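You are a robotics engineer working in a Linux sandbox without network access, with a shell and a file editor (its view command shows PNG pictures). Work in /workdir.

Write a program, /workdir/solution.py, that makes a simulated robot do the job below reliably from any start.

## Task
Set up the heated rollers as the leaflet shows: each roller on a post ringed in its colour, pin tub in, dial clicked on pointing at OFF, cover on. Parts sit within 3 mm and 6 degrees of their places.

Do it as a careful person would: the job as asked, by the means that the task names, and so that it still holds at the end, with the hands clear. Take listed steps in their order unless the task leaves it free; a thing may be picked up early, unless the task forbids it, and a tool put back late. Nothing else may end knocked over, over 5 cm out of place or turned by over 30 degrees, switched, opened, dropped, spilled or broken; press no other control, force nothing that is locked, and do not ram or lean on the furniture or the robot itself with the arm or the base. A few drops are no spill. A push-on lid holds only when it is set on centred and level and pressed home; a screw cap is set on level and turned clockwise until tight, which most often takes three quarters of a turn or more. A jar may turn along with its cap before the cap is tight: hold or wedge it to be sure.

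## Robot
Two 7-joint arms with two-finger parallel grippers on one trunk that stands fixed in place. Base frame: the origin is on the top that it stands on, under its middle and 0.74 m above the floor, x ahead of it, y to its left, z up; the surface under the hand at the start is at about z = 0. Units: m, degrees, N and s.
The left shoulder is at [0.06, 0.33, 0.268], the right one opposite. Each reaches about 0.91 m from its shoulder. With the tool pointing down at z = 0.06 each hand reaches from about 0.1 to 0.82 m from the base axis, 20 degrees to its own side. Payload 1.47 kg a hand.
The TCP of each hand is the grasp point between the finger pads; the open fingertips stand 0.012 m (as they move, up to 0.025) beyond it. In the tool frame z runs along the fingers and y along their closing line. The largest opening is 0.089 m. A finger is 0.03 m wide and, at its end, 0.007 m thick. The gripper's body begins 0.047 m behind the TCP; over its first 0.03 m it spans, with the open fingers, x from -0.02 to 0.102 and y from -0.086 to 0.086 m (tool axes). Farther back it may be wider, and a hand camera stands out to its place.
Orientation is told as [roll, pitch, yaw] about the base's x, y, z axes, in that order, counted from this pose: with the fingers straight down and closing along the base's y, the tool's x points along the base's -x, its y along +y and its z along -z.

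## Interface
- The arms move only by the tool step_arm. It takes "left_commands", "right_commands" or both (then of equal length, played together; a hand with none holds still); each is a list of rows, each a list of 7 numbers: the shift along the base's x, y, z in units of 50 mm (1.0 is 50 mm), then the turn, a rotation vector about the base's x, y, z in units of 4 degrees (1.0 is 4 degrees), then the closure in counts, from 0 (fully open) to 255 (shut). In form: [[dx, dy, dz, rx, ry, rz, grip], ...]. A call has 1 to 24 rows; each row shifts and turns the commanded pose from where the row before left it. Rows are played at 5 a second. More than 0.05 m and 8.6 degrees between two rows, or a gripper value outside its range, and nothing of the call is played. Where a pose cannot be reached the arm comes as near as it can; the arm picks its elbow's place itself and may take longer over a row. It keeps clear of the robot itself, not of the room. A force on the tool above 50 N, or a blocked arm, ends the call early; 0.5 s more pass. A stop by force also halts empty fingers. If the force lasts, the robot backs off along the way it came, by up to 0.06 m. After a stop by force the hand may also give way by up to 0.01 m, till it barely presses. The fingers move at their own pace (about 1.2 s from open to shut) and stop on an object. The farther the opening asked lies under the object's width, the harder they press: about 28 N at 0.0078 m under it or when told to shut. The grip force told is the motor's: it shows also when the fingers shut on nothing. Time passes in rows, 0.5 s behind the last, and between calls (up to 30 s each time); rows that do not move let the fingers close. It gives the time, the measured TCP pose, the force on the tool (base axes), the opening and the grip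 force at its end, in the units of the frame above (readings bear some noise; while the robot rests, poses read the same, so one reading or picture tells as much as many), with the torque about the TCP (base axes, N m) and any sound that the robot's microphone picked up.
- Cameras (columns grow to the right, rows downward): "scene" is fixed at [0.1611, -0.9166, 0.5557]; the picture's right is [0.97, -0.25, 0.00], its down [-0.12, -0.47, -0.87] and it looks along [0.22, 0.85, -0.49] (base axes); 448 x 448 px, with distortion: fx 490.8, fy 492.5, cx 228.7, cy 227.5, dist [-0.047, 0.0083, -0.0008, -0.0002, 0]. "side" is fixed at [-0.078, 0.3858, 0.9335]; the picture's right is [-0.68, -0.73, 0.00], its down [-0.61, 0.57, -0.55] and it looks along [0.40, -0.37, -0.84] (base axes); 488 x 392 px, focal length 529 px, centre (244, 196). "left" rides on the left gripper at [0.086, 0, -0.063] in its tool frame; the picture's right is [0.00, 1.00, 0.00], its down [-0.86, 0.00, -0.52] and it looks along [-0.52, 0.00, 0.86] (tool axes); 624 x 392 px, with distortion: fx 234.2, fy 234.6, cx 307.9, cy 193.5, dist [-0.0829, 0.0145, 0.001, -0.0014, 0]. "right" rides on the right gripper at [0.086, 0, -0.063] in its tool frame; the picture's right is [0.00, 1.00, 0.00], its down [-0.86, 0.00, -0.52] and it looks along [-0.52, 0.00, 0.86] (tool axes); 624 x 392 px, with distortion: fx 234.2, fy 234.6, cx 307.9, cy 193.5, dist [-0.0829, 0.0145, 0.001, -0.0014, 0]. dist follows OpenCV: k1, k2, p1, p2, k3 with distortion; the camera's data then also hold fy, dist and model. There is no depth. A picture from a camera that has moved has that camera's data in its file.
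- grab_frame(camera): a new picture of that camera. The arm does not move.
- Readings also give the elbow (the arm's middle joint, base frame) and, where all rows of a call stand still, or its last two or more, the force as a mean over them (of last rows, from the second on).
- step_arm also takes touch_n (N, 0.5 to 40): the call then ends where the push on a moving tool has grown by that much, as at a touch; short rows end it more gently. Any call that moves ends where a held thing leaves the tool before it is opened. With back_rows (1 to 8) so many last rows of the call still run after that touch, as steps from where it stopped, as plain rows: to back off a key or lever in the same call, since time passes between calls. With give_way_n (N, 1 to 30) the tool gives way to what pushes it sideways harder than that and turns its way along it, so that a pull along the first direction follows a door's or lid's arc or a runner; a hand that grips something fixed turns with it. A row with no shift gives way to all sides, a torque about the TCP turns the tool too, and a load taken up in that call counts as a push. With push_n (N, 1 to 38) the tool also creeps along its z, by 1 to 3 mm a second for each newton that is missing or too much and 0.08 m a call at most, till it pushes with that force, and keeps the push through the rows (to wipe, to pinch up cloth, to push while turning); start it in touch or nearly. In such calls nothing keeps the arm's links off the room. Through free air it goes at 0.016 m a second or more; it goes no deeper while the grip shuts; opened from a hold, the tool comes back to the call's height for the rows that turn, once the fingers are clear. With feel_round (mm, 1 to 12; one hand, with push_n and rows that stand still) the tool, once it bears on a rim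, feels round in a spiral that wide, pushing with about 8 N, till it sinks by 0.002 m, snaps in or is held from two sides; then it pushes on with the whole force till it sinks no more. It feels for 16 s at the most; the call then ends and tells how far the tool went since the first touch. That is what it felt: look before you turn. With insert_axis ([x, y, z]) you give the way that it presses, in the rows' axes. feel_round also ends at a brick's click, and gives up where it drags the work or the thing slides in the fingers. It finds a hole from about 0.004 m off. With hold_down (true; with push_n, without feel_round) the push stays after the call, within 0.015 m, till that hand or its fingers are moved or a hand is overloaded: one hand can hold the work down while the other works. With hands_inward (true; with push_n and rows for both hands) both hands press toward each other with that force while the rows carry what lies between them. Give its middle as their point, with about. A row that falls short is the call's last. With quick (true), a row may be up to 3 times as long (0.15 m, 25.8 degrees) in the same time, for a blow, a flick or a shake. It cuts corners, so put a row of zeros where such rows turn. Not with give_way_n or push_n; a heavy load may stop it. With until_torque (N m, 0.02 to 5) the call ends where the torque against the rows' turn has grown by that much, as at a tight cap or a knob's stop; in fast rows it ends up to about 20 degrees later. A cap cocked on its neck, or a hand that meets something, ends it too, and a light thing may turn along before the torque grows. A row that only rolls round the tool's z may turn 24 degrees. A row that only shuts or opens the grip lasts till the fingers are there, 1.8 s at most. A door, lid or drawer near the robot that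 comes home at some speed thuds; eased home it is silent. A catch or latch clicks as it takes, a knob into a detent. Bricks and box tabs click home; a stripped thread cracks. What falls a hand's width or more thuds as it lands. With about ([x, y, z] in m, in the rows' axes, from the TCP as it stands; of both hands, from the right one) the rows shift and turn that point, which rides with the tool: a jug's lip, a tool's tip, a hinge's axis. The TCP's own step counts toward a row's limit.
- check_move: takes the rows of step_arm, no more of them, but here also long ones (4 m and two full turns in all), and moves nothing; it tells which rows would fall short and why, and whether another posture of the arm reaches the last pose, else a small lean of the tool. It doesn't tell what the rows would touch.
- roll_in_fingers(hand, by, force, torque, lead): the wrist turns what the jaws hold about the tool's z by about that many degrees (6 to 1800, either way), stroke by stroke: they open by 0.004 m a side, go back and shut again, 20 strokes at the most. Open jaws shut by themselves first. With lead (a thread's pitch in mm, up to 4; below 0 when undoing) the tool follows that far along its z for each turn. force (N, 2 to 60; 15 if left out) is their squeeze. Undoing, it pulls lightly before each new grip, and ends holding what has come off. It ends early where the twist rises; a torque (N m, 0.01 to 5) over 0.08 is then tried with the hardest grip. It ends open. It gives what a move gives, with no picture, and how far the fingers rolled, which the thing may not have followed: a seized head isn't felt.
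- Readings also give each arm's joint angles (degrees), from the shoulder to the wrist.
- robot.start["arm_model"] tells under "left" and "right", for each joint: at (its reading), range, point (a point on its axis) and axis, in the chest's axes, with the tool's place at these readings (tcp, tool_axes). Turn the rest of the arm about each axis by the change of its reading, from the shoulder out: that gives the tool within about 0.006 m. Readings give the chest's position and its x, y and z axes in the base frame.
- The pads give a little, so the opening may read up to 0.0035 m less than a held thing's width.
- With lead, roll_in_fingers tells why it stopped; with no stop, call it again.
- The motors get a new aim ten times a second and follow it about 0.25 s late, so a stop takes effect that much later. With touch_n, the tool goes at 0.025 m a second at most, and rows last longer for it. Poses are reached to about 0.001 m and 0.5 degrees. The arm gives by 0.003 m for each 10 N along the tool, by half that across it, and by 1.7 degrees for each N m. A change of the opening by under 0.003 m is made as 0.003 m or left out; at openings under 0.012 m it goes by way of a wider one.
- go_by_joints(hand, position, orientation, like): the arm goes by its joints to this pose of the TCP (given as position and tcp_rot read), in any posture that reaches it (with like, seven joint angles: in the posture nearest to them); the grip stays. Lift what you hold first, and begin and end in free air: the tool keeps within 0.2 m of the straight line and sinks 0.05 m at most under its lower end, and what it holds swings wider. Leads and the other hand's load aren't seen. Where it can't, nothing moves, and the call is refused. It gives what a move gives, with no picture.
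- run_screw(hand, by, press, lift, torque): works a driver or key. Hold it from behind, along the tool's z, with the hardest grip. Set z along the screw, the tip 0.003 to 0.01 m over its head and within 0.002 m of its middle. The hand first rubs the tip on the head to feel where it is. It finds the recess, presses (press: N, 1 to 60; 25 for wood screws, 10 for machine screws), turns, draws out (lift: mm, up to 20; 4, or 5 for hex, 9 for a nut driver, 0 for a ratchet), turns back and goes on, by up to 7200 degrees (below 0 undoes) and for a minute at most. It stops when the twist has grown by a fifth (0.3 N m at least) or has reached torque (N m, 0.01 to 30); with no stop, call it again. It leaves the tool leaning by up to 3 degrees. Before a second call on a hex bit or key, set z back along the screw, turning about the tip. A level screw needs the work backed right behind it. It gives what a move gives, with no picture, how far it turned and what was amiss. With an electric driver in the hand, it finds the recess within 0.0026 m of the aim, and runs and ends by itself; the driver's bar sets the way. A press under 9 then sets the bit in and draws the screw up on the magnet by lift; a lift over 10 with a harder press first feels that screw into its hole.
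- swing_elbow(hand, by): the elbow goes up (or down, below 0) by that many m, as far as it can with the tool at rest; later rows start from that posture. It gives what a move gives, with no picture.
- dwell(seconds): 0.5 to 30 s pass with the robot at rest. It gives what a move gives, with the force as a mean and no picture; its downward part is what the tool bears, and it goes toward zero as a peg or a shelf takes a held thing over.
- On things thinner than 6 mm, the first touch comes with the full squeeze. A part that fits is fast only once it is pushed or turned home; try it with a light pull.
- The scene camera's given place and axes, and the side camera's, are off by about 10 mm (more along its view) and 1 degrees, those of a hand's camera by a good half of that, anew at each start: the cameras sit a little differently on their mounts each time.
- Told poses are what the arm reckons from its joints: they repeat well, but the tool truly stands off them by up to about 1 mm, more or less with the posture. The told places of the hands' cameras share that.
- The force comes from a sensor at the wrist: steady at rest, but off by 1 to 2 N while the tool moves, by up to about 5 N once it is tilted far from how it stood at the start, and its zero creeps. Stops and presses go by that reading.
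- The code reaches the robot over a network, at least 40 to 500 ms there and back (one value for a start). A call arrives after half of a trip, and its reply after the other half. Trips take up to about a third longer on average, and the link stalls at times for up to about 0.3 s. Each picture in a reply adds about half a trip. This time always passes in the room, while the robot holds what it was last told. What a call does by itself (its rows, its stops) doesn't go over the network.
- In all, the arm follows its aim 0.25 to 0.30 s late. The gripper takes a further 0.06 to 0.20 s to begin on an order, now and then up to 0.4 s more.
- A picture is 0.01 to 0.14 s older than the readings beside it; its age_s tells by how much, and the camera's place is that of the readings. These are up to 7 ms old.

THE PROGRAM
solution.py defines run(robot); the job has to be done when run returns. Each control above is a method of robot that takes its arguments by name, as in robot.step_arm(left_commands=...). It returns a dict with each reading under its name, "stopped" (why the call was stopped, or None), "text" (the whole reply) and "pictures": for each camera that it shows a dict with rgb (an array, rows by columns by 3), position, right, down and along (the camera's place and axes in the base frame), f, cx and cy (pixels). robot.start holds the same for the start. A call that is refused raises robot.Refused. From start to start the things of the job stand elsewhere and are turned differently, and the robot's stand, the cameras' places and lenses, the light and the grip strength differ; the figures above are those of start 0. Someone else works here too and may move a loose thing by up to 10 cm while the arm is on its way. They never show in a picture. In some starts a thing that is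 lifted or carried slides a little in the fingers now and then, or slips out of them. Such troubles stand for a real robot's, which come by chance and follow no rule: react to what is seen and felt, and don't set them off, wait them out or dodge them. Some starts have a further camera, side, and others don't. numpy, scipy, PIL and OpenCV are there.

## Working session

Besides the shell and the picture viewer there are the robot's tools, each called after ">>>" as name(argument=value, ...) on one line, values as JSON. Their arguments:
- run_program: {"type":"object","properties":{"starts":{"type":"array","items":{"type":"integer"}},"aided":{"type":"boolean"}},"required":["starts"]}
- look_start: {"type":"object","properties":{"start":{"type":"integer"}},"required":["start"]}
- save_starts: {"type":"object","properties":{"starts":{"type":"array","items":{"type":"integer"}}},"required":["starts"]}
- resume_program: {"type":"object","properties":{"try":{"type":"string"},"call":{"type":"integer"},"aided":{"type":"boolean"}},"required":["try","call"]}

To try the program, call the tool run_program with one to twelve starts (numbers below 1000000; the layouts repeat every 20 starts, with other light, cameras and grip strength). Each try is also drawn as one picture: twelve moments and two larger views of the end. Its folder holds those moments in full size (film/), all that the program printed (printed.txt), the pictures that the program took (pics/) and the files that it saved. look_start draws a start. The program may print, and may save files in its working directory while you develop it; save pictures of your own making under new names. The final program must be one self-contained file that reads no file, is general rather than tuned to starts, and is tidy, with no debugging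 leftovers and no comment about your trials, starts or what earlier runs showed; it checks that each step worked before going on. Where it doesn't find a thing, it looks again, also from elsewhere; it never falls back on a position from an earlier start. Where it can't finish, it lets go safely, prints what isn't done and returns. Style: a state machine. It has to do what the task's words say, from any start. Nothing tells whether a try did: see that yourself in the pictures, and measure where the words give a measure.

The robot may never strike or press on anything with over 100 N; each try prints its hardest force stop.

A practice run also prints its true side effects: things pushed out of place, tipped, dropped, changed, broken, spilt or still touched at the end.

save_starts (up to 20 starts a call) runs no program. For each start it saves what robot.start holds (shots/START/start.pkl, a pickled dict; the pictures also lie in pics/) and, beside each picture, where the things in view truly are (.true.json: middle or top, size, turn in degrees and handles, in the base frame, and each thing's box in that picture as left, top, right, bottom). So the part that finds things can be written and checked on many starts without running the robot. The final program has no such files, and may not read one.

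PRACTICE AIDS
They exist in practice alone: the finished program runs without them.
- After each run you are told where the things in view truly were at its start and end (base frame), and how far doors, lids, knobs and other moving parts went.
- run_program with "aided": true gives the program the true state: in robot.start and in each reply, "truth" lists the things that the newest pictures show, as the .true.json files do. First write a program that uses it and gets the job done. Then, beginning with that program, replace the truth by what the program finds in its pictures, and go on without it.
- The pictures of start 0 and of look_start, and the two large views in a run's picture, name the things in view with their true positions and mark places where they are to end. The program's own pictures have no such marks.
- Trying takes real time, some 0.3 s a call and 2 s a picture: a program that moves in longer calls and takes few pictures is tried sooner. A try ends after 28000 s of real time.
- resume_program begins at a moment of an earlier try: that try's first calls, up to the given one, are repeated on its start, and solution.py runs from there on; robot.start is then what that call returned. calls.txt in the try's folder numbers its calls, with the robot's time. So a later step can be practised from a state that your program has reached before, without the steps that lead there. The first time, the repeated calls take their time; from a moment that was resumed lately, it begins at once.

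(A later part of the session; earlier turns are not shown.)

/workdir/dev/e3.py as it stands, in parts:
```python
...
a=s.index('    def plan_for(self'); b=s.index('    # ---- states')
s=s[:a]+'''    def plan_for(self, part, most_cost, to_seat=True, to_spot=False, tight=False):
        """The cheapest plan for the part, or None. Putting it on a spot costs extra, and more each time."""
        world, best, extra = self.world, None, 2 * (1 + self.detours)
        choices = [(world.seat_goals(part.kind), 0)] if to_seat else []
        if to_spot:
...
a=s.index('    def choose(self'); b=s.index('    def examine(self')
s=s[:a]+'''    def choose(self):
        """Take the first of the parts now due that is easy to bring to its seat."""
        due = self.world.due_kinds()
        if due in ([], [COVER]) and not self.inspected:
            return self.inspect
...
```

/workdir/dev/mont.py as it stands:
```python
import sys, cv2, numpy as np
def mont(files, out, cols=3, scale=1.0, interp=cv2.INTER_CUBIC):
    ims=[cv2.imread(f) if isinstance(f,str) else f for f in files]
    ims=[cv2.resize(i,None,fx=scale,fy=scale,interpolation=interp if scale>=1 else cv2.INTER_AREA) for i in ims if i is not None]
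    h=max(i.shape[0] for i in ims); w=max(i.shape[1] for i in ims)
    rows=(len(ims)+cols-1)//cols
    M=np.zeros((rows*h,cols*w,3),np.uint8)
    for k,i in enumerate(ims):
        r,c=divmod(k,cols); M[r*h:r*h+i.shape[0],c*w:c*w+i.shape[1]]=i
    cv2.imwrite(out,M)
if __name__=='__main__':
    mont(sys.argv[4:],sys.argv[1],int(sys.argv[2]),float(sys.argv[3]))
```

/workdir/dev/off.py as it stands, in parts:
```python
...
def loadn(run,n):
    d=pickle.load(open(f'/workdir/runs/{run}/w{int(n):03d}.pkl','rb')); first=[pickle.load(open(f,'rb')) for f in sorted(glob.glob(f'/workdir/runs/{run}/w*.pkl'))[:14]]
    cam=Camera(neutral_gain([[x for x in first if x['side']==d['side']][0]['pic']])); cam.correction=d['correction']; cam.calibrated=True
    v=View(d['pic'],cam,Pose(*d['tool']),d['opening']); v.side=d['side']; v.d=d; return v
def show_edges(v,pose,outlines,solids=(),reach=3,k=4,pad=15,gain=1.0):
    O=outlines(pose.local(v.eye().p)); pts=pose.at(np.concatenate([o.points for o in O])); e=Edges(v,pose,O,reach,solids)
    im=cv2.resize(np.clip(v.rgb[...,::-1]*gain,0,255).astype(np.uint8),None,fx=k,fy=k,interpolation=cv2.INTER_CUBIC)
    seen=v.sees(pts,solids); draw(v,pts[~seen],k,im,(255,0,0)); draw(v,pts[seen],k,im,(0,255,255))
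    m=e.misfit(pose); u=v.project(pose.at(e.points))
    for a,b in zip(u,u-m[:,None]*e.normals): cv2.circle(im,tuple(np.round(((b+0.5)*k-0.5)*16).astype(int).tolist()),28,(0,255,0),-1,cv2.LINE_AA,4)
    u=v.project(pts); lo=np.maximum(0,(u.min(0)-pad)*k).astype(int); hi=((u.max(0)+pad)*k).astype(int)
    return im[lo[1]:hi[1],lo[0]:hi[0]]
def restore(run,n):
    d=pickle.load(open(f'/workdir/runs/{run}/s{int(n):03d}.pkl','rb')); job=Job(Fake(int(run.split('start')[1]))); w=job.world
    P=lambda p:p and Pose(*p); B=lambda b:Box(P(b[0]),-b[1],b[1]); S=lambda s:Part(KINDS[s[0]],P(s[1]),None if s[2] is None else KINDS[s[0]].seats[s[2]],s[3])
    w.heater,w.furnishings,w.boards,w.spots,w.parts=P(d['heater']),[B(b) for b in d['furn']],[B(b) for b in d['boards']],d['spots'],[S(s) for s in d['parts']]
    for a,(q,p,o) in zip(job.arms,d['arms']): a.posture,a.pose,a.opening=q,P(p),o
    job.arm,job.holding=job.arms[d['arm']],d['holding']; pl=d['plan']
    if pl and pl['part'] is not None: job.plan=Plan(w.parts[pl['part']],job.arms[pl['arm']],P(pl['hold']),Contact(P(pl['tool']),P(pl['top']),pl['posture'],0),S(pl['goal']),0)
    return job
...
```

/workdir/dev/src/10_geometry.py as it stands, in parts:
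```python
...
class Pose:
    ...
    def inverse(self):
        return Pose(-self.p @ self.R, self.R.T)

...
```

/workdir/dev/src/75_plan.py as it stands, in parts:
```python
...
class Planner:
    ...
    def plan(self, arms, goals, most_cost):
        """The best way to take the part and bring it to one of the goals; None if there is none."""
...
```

View /workdir/view/a.png

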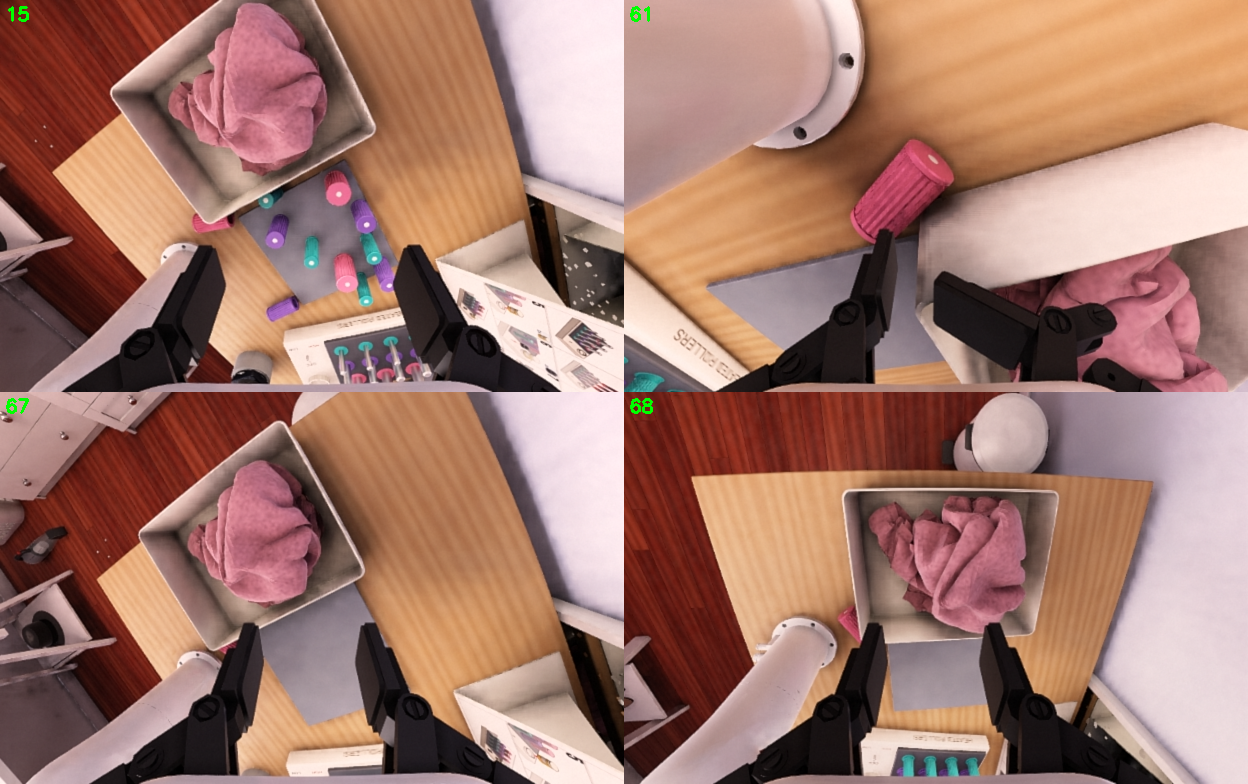

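```bash
cd /workdir/dev; export OMP_NUM_THREADS=1; grep PLAN ../runs/020_start111/log.txt | tail -4 | cut -c1-200; W=190 ./lg 020_start111 425 640 'seated?\|REFUSED' | head -120
```

```text
[326] PLAN teal roller [0.4512 0.2192 0.0081] tilt 0 left phi 0 cost 0.7 seat  [ 16. -11.  -0. 132.   0.  59. -21.]
[363] PLAN teal roller [0.3432 0.3343 0.0081] tilt 0 left phi 0 cost 1.1 seat  [  -1.  -37.   -0.  152.    0.   65. -126.]
[399] PLAN teal roller [0.3343 0.2752 0.008 ] tilt 0 left phi 0 cost 1.1 seat  [  11.  -38.   -0.  153.    0.   65. -155.]
[435] PLAN teal roller [0.3545 0.1236 0.0125] tilt 90 right phi -75 cost 5.3 seat  [ 58.   1.  -7. 127.  13.  40. -44.]
[426]   step l 10 {'touch_n': 12} [0.3212, -0.1586, 0.1471] [0.0, -0.5, 15.9] F [0.0, -0.5, 0.0] w 0.0245   
[430]   step l 15 {'touch_n': 8} [0.3213, -0.1588, 0.1058] [0.1, -0.9, 15.9] F [-1.0, 1.6, 4.3] w 0.0245   
[430]   step l 1  [0.3213, -0.1588, 0.1059] [0.1, -1.0, 15.9] F [-0.3, -0.2, 0.7] w 0.0245   
[430] height 0.0007858681516106775
[430] STATE release s067
[432]   step l 1  [0.3213, -0.1592, 0.1059] [0.1, -1.2, 15.9] F [-0.1, -0.6, 0.3] w 0.0343   
[433]   step l 5  [0.3214, -0.1593, 0.1559] [0.1, -1.2, 15.9] F [0.1, -0.4, -0.2] w 0.0343   
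[434]   step l 1  [0.3211, -0.1593, 0.1784] [0.1, -1.2, 15.9] F [0.0, -0.4, 0.2] w 0.0343   
[435] LOOK 56 left look
[435] STATE choose s068
[435] PLAN teal roller [0.3545 0.1236 0.0125] tilt 90 right phi -75 cost 5.3 seat  [ 58.   1.  -7. 127.  13.  40. -44.]
[435] STATE approach s069
[439]   go_b l 0  [0.5144, 0.24, 0.2895] [0.7, -1.5, 53.3] F [0.2, -0.7, 0.4] w 0.0343 [8, -3, 4, 110, -2, 73, -114]  {'like_off': 1.5}
[441]   go_b l 0  [0.3304, 0.549, 0.3598] [0.1, -0.1, 90.1] F [0.2, -0.6, 0.2] w 0.0343 [-36, -25, -2, 119, -1, 86, -128]  {'like_off': 2.7}
[446]   go_b r 0  [0.4925, -0.2593, 0.2769] [-4.7, 7.3, -157.6] F [-0.2, -0.3, 0.0] w 0.0348 [10, -12, -3, 123, 6, 63, -19]  {'like_off': 0.6}
[447]   go_b r 0  [0.3509, 0.076, 0.1863] [0.0, 14.7, -93.1] F [-0.2, 0.1, 0.2] w 0.0348 [50, 1, 2, 127, 13, 41, -44]  {'like_off': 8.2}
[449]   step r 4  [0.3527, 0.0739, 0.0815] [0.0, 15.2, -93.2] F [0.3, -0.6, 0.1] w 0.0348   
[450] LOOK 57 right look
[450] refit sup 0.94 [52] [ 0.0575  0.7089 -0.015 ] [ 0.0019 -0.0001  0.1958] ev 0.0
[450] STATE grasp s070
[451]   step r 1  [0.3517, 0.0753, 0.0818] [0.0, 15.3, -93.2] F [-0.1, -0.3, 0.1] w 0.0348   
[454]   step r 13 {'touch_n': 4} [0.3515, 0.0758, 0.0303] [0.0, 14.9, -93.2] F [0.0, -0.1, 0.5] w 0.0348   
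[455]   step r 1  [0.3515, 0.0756, 0.0303] [0.0, 14.9, -93.2] F [0.0, -0.1, 0.6] w 0.0248   
[457]   step r 5  [0.3523, 0.075, 0.0807] [0.0, 14.9, -93.3] F [-0.1, -0.3, -0.2] w 0.0248   
[459]   step r 4  [0.3512, 0.0753, 0.1867] [0.0, 14.9, -93.3] F [-0.3, -0.2, -0.5] w 0.0248   
[459] STATE carry s071
[460]   go_b r 0  [-0.03, 0.0774, 0.3357] [0.0, 0.1, -41.7] F [0.0, 0.1, -0.6] w 0.0248 [98, -12, 4, 112, 1, 80, -36]  {'like_off': 4.0}
[460] SHUN
[464]   go_b r 0  [0.1477, -0.2617, 0.2693] [-25.8, -51.6, -40.0] F [0.3, 0.0, -0.1] w 0.0248 [98, -36, -9, 150, -20, 120, -35]  {'like_off': 3.3}
[466]   go_b r 0  [0.1407, -0.123, 0.2436] [0.1, -75.0, 16.1] F [0.1, -0.4, 0.0] w 0.0248 [157, -44, -14, 171, -58, 114, -36]  {'like_off': 5.5}
[466] STATE align s072
[467]   step r 5  [0.1405, -0.1245, 0.1756] [-0.1, -74.8, 15.9] F [0.2, -0.1, 0.2] w 0.0248   
[468] LOOK 58 right look
[468] hold firm  [17] [33] [-0.1 -0.4 -0.1] [ 0.  -0.1 -0. ]
[468] hold slid * [21] [33] [-3.2 -0.2  5.9] [ 0.   1.9 -0. ]
[468] TRUEHOLD teal before [ 0.6 -1.5 -1.1] after [ 3.5 -1.3 -6.7] tilt true 0 before 0 after 2 
[468] heater sup 0.87 [114] [-1.1262  1.9652  0.6241] [-0.0171  0.0341  0.0141]
[469]   step r 2  [0.1319, -0.1234, 0.1564] [0.4, -77.3, 15.7] F [0.4, 0.1, -0.1] w 0.0248   
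[470] LOOK 59 right look
[470] hold firm  [10] [33] [-0.7  0.1 -0.2] [-0. -0.  0.]
[470] hold slid * [22] [33] [-1.5 -0.1 -0.4] [ 0.  -8.9 -0. ]
[470] TRUEHOLD teal before [ 4.  -1.  -7.1] after [ 8.  -0.9 -7.5] tilt true 3 before 0 after 9 SLIDE
[470] heater sup 0.83 [145] [-0.9475 -0.4433  0.8667] [0.001  0.0223 0.0487]
[471]   step r 2  [0.1328, -0.1234, 0.154] [0.2, -67.8, 16.0] F [0.5, -0.1, 2.3] w 0.0248   
[471] STATE insert s073
[473]   step r 11 {'touch_n': 12} [0.1324, -0.1233, 0.1538] [0.1, -68.1, 16.0] F [0.9, -0.1, 2.0] w 0.0248  TOUCH 4
[473] height 0.05703911701018871
[482]   step r 3 {'push_n': 10, 'feel_round': 5, 'insert_axis': [0, 0, -1]} [0.1236, -0.1253, 0.1034] [0.5, -64.7, 14.8] F [0.1, 0.1, 1.3] w 0.0248  stopped in row 3 (right hand): it sank an
[482] height 0.006639117010188725
[486]   step r 14  [0.1236, -0.1253, 0.1565] [0.5, -64.7, 14.8] F [0.0, -0.3, -0.1] w 0.0248   
[486] STATE align s074
[487]   step r 1  [0.1317, -0.1239, 0.1572] [0.6, -67.8, 15.8] F [-0.1, -0.2, -0.2] w 0.0248   
[487] LOOK 60 right look
[487] hold firm * [18] [33] [-0.4 -0.2 -0.2] [ 0.  -0.1 -0. ]
[487] hold slid  [17] [33] [-0.   0.1  0. ] [-0.  11.5  0. ]
[487] TRUEHOLD teal before [ 7.3 -0.5 -6.6] after [ 7.7 -0.3 -6.4] tilt true 7 before 0 after 0 SLIDE
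[487] heater sup 0.88 [150] [ 0.5823 -0.0435  0.9175] [-0.0081  0.0157 -0.0321]
[489]   step r 1  [0.1331, -0.1232, 0.1539] [0.3, -68.2, 15.4] F [0.2, -0.5, 4.5] w 0.0248   
[489] STATE insert s075
[490]   step r 11 {'touch_n': 12} [0.1324, -0.1227, 0.154] [0.2, -68.5, 15.4] F [0.1, -0.2, 3.1] w 0.0248  TOUCH 4
[490] height 0.05763015215067874
[500]   step r 3 {'push_n': 10, 'feel_round': 5, 'insert_axis': [0, 0, -1]} [0.1236, -0.1248, 0.1032] [0.5, -64.8, 14.7] F [0.4, 0.2, 0.8] w 0.0248  stopped in row 3 (right hand): it sank an
[500] height 0.006830152150678739
[503]   step r 14  [0.1233, -0.1248, 0.1564] [0.6, -64.7, 14.6] F [0.2, 0.0, -0.1] w 0.0248   
[503] STATE align s076
[504]   step r 1  [0.1327, -0.1228, 0.157] [0.8, -67.8, 15.3] F [0.2, 0.1, -0.2] w 0.0248   
[505] LOOK 61 right look
[505] hold firm * [19] [34] [ 0.2  0.1 -0.1] [ 0.  0. -0.]
[505] hold slid  [21] [34] [ 0.8  0.4 -0. ] [-0.  11.9  0. ]
[505] TRUEHOLD teal before [ 7.8 -0.  -7.4] after [ 7.5 -0.1 -7.3] tilt true 7 before 0 after 0 SLIDE
[505] heater sup 0.85 [151] [-0.3067  0.0359  0.742 ] [ 0.0003  0.0162 -0.0133]
[506]   step r 1  [0.133, -0.1231, 0.1541] [-0.7, -68.0, 16.7] F [0.0, -0.6, 3.4] w 0.0248   
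[506] STATE insert s077
[507]   step r 11 {'touch_n': 12} [0.1325, -0.1228, 0.1541] [-0.8, -68.1, 16.6] F [0.1, -0.4, 2.2] w 0.0248  TOUCH 4
[507] height 0.05754523060162496
[517]   step r 3 {'push_n': 10, 'feel_round': 5, 'insert_axis': [0, 0, -1]} [0.1237, -0.1249, 0.1034] [0.0, -64.9, 15.8] F [0.2, -0.2, 1.4] w 0.0248  stopped in row 3 (right hand): it sank a
[517] height 0.00684523060162498
[520]   step r 14  [0.1233, -0.125, 0.1568] [0.2, -64.8, 15.6] F [0.0, 0.3, 0.0] w 0.0248   
[520] TROUBLE the teal roller does not go home
[520] STATE recover s078
[523]   step r 5  [0.1235, -0.1249, 0.2068] [0.3, -64.7, 15.5] F [0.0, 0.1, -0.3] w 0.0248   
[524]   step r 1  [0.1237, -0.125, 0.2287] [0.1, -64.7, 15.7] F [0.1, 0.2, -0.4] w 0.0248   
[524] STATE put_back s079
[524] STATE carry s080
[526]   go_b r 0  [0.16, 0.0414, 0.4242] [33.5, -48.9, -48.9] F [0.0, -0.1, -0.1] w 0.0248 [104, -12, 3, 112, -51, 104, -42]  {'like_off': 3.1}
[530]   go_b r 0  [0.0307, 0.1228, 0.3674] [4.8, 27.3, -140.4] F [-0.3, 0.1, -0.5] w 0.0248 [108, -12, -1, 112, -28, 75, 75]  {'like_off': 1.1}
[532]   go_b r 0  [0.3771, 0.1989, 0.1921] [16.0, 21.5, -174.0] F [-0.1, 0.1, -0.5] w 0.0248 [67, 34, 2, 78, -28, 75, 75]  {'like_off': 0.3}
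[532] STATE set_aside s081
[534]   step r 4  [0.3769, 0.1989, 0.0942] [16.3, 21.4, -174.0] F [0.2, -0.4, -0.1] w 0.0248   
[535] LOOK 62 right look
[535] hold firm  [14] [33] [1.3 0.8 0.4] [-0.   0.3  0. ]
[535] hold slid * [34] [34] [ 8.1  0.6 -5.7] [-0.   5.3  0. ]
[535] TRUEHOLD teal before [ 7.3  0.5 -6.5] after [-2.2 -0.1 -0.6] tilt true 96 before 90 after 95 SLIDE
[536]   step r 1  [0.3739, 0.1972, 0.0853] [15.7, 15.8, -175.9] F [-0.1, -0.1, -0.4] w 0.0248   
[540]   step r 14 {'touch_n': 3} [0.372, 0.1861, 0.0408] [15.8, 16.3, -175.4] F [-0.1, -0.9, 1.0] w 0.0248  TOUCH 14
[540] STATE release s082
[541]   step r 1  [0.3724, 0.1861, 0.0415] [15.7, 16.3, -175.4] F [0.7, -0.8, 2.1] w 0.0348   
[543]   step r 5  [0.3711, 0.1997, 0.0891] [15.6, 16.3, -175.4] F [-0.5, 0.6, -0.5] w 0.0348   
[544]   step r 4  [0.3714, 0.1997, 0.189] [15.5, 16.4, -175.4] F [-0.2, -0.2, 0.0] w 0.0348   
[544] STATE survey s083
[547]   go_b r 0  [0.3029, -0.0064, 0.3659] [-1.2, 25.6, 179.3] F [0.4, -0.1, -0.2] w 0.0348 [61, -25, 3, 125, -22, 70, 70]  {'like_off': 4.5}
[547] LOOK 63 right look
[554]   go_b r 0  [0.2951, -0.1153, 0.2433] [7.3, 19.4, -5.5] F [-0.3, -0.1, -0.2] w 0.0348 [32, -22, -1, 136, 17, 78, -148]  {'like_off': 1.4}
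[555] LOOK 64 right look
[557]   go_b r 0  [0.3135, -0.0716, 0.2431] [-7.3, 19.4, -40.3] F [-0.1, -0.3, 0.0] w 0.0348 [35, -12, 0, 127, 17, 78, -111]  {'like_off': 0.3}
[558] LOOK 65 right look
[560]   go_b r 0  [0.3183, -0.106, 0.2422] [-7.6, 19.2, -130.5] F [-0.2, 0.1, 0.1] w 0.0348 [34, -39, 0, 154, 16, 50, -25]  {'like_off': 0.5}
[561] LOOK 66 right look
[565]   go_b r 0  [0.2836, -0.111, 0.2429] [-7.4, 19.1, 139.9] F [0.1, -0.4, -0.3] w 0.0348 [54, -38, 3, 150, -20, 63, 104]  {'like_off': 3.2}
[566] LOOK 67 right look
[566] heater [ 0.2977 -0.092   0.    ] [ 0.9704 -0.2415] 0.9367816091954023 [ 0.0006 -0.002  -0.0151 -0.001  -0.0059 -0.0011]
[569]   go_b r 0  [0.4327, -0.4166, 0.3177] [2.3, 14.1, 150.6] F [-0.1, 0.2, -0.2] w 0.0348 [-9, -29, 0, 133, -8, 64, 23]  {'like_off': 0.1}
[569] LOOK 68 right look
[571]   go_b r 0  [0.2883, -0.5354, 0.324] [-5.1, 9.2, 89.0] F [-0.2, 0.1, -0.3] w 0.0348 [-39, -42, 0, 140, -4, 73, 53]  {'like_off': 0.2}
[572] LOOK 69 right look
[575]   go_b r 0  [0.2276, -0.3017, 0.3129] [-14.7, 20.1, 24.7] F [-0.2, 0.0, -0.1] w 0.0348 [-20, -57, 31, 140, 3, 103, 148]  {'like_off': 1.2}
[576] LOOK 70 right look
[579]   go_b r 0  [0.3346, -0.2034, 0.3194] [17.7, 15.9, -145.0] F [-0.1, -0.1, 0.0] w 0.0348 [37, -50, 1, 147, -19, 68, 10]  {'like_off': 1.1}
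[580] LOOK 71 right look
[582]   go_b r 0  [0.3303, -0.5506, 0.3598] [0.0, -0.2, 89.9] F [-0.3, -0.1, -0.2] w 0.0348 [-39, -25, 0, 119, 0, 86, 51]  {'like_off': 0.3}
```

```bash
cd /workdir/dev; export OMP_NUM_THREADS=1; W=230 ./lg 020_start118 545 600 'seated?'
```

```text
[546]   step l 5  [0.3846, 0.2711, 0.0906] [0.0, -29.5, -180.0] F [0.3, 0.1, -0.4] w 0.042   
[547]   step l 4  [0.3846, 0.2712, 0.1821] [-0.2, -29.8, -179.8] F [0.0, 0.7, -0.3] w 0.042   
[547] STATE choose s085
[547] STATE choose_harder s086
[554]   go_b l 0  [0.3292, 0.5506, 0.3602] [0.2, 0.2, 179.9] F [0.1, 0.1, -0.1] w 0.042 [-38, -25, -2, 119, 0, 86, -39]  {'like_off': 1.7}
[554] PLAN purple roller [0.424 0.27  0.024] tilt 90 right phi 75 cost 6.1 seat  [  67.   38.    1.   73.  -16.   65. -106.]
[554] STATE approach s087
[562]   go_b r 0  [0.5742, -0.2272, 0.3128] [6.7, -5.0, -113.7] F [0.1, 0.3, -0.9] w 0.0416 [7, 7, 9, 96, -9, 76, -49]  {'like_off': 8.8}
[564]   go_b r 0  [0.3579, 0.2708, 0.1855] [0.0, -14.9, 0.0] F [-0.2, 0.3, -0.7] w 0.0416 [66, 38, 3, 73, -18, 65, -105]  {'like_off': 1.8}
[566]   step r 4  [0.3589, 0.2687, 0.0905] [0.1, -15.0, -0.2] F [0.2, -0.2, -0.3] w 0.0416   
[567] LOOK 68 right look
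[567] refit sup 0.93 [60] [ 1.5574 -0.3073 -0.0103] [-0.      0.0035  0.1694] ev 1.0
[567] STATE grasp s088
[568]   step r 1  [0.3601, 0.2699, 0.0891] [-0.4, -15.1, 0.5] F [-0.2, 0.2, -1.0] w 0.0416   
[571]   step r 13 {'touch_n': 4} [0.3605, 0.2701, 0.0402] [0.1, -14.9, -0.2] F [0.1, 0.4, -0.6] w 0.0416   
[572]   step r 1  [0.3604, 0.2697, 0.0402] [0.0, -14.9, -0.1] F [0.0, -0.4, -0.2] w 0.032   
[574]   step r 5  [0.3605, 0.2697, 0.0903] [0.2, -14.9, -0.1] F [-0.1, 0.0, -1.1] w 0.032   
[576]   step r 4  [0.36, 0.269, 0.1856] [0.1, -14.9, -0.1] F [0.0, 0.0, -1.1] w 0.032   
[576] STATE carry s089
[577]   go_b r 0  [0.2919, 0.1234, 0.0813] [-25.3, -4.6, 5.5] F [-0.5, 0.8, 1.0] w 0.0316 [59, 34, 13, 94, -22, 76, -103] stopped (right hand): the force on the tool passed its limit at 50 N (the readings are from after the stop)
[577] TROUBLE the right arm was stopped on its way (stopped (right hand): the force on the tool passed its limit at 50 N (the readings are from after the stop)
[577] STATE recover s090
[580]   step r 5  [0.2908, 0.1446, 0.1258] [-25.4, -4.6, 5.5] F [-0.2, -0.4, -0.6] w 0.0316   
[582]   step r 3  [0.2903, 0.1443, 0.1951] [-25.3, -4.6, 5.5] F [-0.3, -0.3, -1.0] w 0.0316   
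[582] STATE put_back s091
[582] STATE carry s092
[585]   go_b r 0  [0.2315, 0.0503, 0.3358] [0.0, 0.0, -129.5] F [0.2, 0.0, -1.2] w 0.0316 [62, -12, 4, 112, 1, 80, 15]  {'like_off': 3.9}
[589]   go_b r 0  [0.3761, 0.2626, 0.2209] [0.4, 75.1, -149.7] F [0.2, 0.3, -0.7] w 0.0316 [72, 22, -1, 111, -116, 45, 138]  {'like_off': 0.7}
[589] STATE set_aside s093
[590]   step r 4  [0.3773, 0.2626, 0.1239] [0.2, 75.2, -149.9] F [0.2, 0.1, -0.8] w 0.0316   
[591] LOOK 69 right look
[591] hold firm  [21] [41] [-1.7  0.6 -0.5] [-0.  -0.4  0. ]
[591] hold slid * [38] [42] [-3.4  0.7  2.7] [ 0.  -7.8  0. ]
[591] TRUEHOLD purp before [-1.1  0.2 -3.1] after [ 3.5 -0.4 -2.1] tilt true 6 before 0 after 8 SLIDE
[593]   step r 2  [0.3745, 0.2614, 0.1249] [-1.6, 82.7, -151.2] F [0.3, 0.5, -1.3] w 0.0316   
[596]   step r 14 {'touch_n': 3} [0.3745, 0.2612, 0.0733] [-1.4, 82.7, -151.6] F [0.1, 0.3, -1.2] w 0.0316   
[596] STATE release s094
[598]   step r 1  [0.3745, 0.2612, 0.0733] [-1.5, 82.7, -151.7] F [0.1, 0.3, -0.7] w 0.0416   
[599]   step r 5  [0.3743, 0.261, 0.1231] [-1.5, 82.7, -151.7] F [-0.2, -0.1, -0.6] w 0.0416   
[600]   step r 3  [0.3742, 0.2611, 0.2059] [0.0, 82.6, -150.2] F [-0.2, 0.6, -0.5] w 0.0416   
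[600] STATE survey s095
```

```bash
cd /workdir/dev; export OMP_NUM_THREADS=1; W=230 ./lg 020_start111 585 660 'seated?' | tail -42 | head -30;  cat > t32.py <<'E'
from off import *
run='020_start111'; job=restore(run,72); k=job.plan.part.kind; ims=[]
# hold after the roll
job73=restore(run,72)
for n in (58,59):
    v=loadn(run,n); pose=v.tool@job.plan.hold.inverse()
    ims.append(cv2.resize(v.rgb[...,::-1],(624,392)))
    ims.append(cv2.resize(show_edges(v,pose,k.outlines,pad=40),(624,392)))
cv2.imwrite('/workdir/view/a.png',np.vstack([np.hstack(ims[i:i+2]) for i in range(0,len(ims),2)]))
E
python t32.py
```

```text
[637] STATE recover s090
[638]   step l 3  [-0.127, 0.2736, 0.1574] [80.7, 7.4, 26.9] F [0.6, -0.4, -0.3] w 0.0343   {'the left wrist leant on something, up to 5 N': ''}
[639]   step l 1  [-0.127, 0.2736, 0.1574] [80.7, 7.4, 26.9] F [0.6, -0.5, -0.3] w 0.0343   {'the left wrist leant on something, up to 5 N': ''}
[640]   step l 5  [-0.127, 0.2736, 0.1574] [80.7, 7.4, 26.9] F [0.5, -0.5, -0.3] w 0.0343   {'left hand out of reach, approached as far as the arm can': "row 1 (row 1: the arm would meet the robot's body; short by 0.01 m and 0.0 d
[640] TROUBLE the left hand did not arrive (None)
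[640] STATE recover s091
[641]   step l 3  [-0.127, 0.2736, 0.1574] [80.7, 7.4, 26.9] F [0.5, -0.6, -0.3] w 0.0343   {'the left wrist leant on something, up to 5 N': ''}
[642]   step l 1  [-0.127, 0.2736, 0.1574] [80.7, 7.4, 26.9] F [0.5, -0.5, -0.3] w 0.0343   {'the left wrist leant on something, up to 5 N': ''}
[642]   step l 5  [-0.127, 0.2736, 0.1574] [80.7, 7.4, 26.9] F [0.5, -0.5, -0.4] w 0.0343   {'left hand out of reach, approached as far as the arm can': "row 1 (row 1: the arm would meet the robot's body; short by 0.01 m and 0.0 d
[642] TROUBLE the left hand did not arrive (None)
[642] STATE recover s092
[644]   step l 3  [-0.127, 0.2736, 0.1574] [80.7, 7.4, 26.9] F [0.6, -0.5, -0.3] w 0.0343   {'the left wrist leant on something, up to 5 N': ''}
[644]   step l 1  [-0.127, 0.2736, 0.1574] [80.7, 7.4, 26.9] F [0.5, -0.6, -0.3] w 0.0343   {'the left wrist leant on something, up to 5 N': ''}
[645]   step l 5  [-0.127, 0.2736, 0.1574] [80.7, 7.4, 26.9] F [0.5, -0.6, -0.3] w 0.0343   {'left hand out of reach, approached as far as the arm can': "row 1 (row 1: the arm would meet the robot's body; short by 0.01 m and 0.0 d
[645] TROUBLE the left hand did not arrive (None)
[645] STATE recover s093
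[646]   step l 3  [-0.127, 0.2736, 0.1574] [80.7, 7.4, 26.9] F [0.5, -0.5, -0.4] w 0.0343   {'the left wrist leant on something, up to 5 N': ''}
[647]   step l 1  [-0.127, 0.2736, 0.1574] [80.7, 7.4, 26.9] F [0.5, -0.5, -0.3] w 0.0343   {'the left wrist leant on something, up to 5 N': ''}
[648]   step l 5  [-0.127, 0.2736, 0.1574] [80.7, 7.4, 26.9] F [0.5, -0.5, -0.3] w 0.0343   {'left hand out of reach, approached as far as the arm can': "row 1 (row 1: the arm would meet the robot's body; short by 0.01 m and 0.0 d
[648] TROUBLE the left hand did not arrive (None)
[648] STATE recover s094
[649]   step l 3  [-0.127, 0.2736, 0.1574] [80.7, 7.4, 26.9] F [0.6, -0.5, -0.4] w 0.0343   {'the left wrist leant on something, up to 5 N': ''}
[650]   step l 1  [-0.127, 0.2736, 0.1574] [80.7, 7.4, 26.9] F [0.4, -0.4, -0.3] w 0.0343   {'the left wrist leant on something, up to 5 N': ''}
[651]   step l 5  [-0.127, 0.2736, 0.1574] [80.7, 7.4, 26.9] F [0.5, -0.5, -0.3] w 0.0343   {'left hand out of reach, approached as far as the arm can': "row 1 (row 1: the arm would meet the robot's body; short by 0.01 m and 0.0 d
[651] TROUBLE the left hand did not arrive (None)
[651] STATE recover s095
[652]   step l 3  [-0.127, 0.2736, 0.1574] [80.7, 7.4, 26.9] F [0.5, -0.4, -0.3] w 0.0343   {'the left wrist leant on something, up to 5 N': ''}
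[653]   step l 1  [-0.127, 0.2736, 0.1574] [80.7, 7.4, 26.9] F [0.5, -0.5, -0.3] w 0.0343   {'the left wrist leant on something, up to 5 N': ''}
[654]   step l 5  [-0.127, 0.2736, 0.1574] [80.7, 7.4, 26.9] F [0.5, -0.4, -0.3] w 0.0343   {'left hand out of reach, approached as far as the arm can': "row 1 (row 1: the arm would meet the robot's body; short by 0.01 m and 0.0 d
[654] TROUBLE the left hand did not arrive (None)
```

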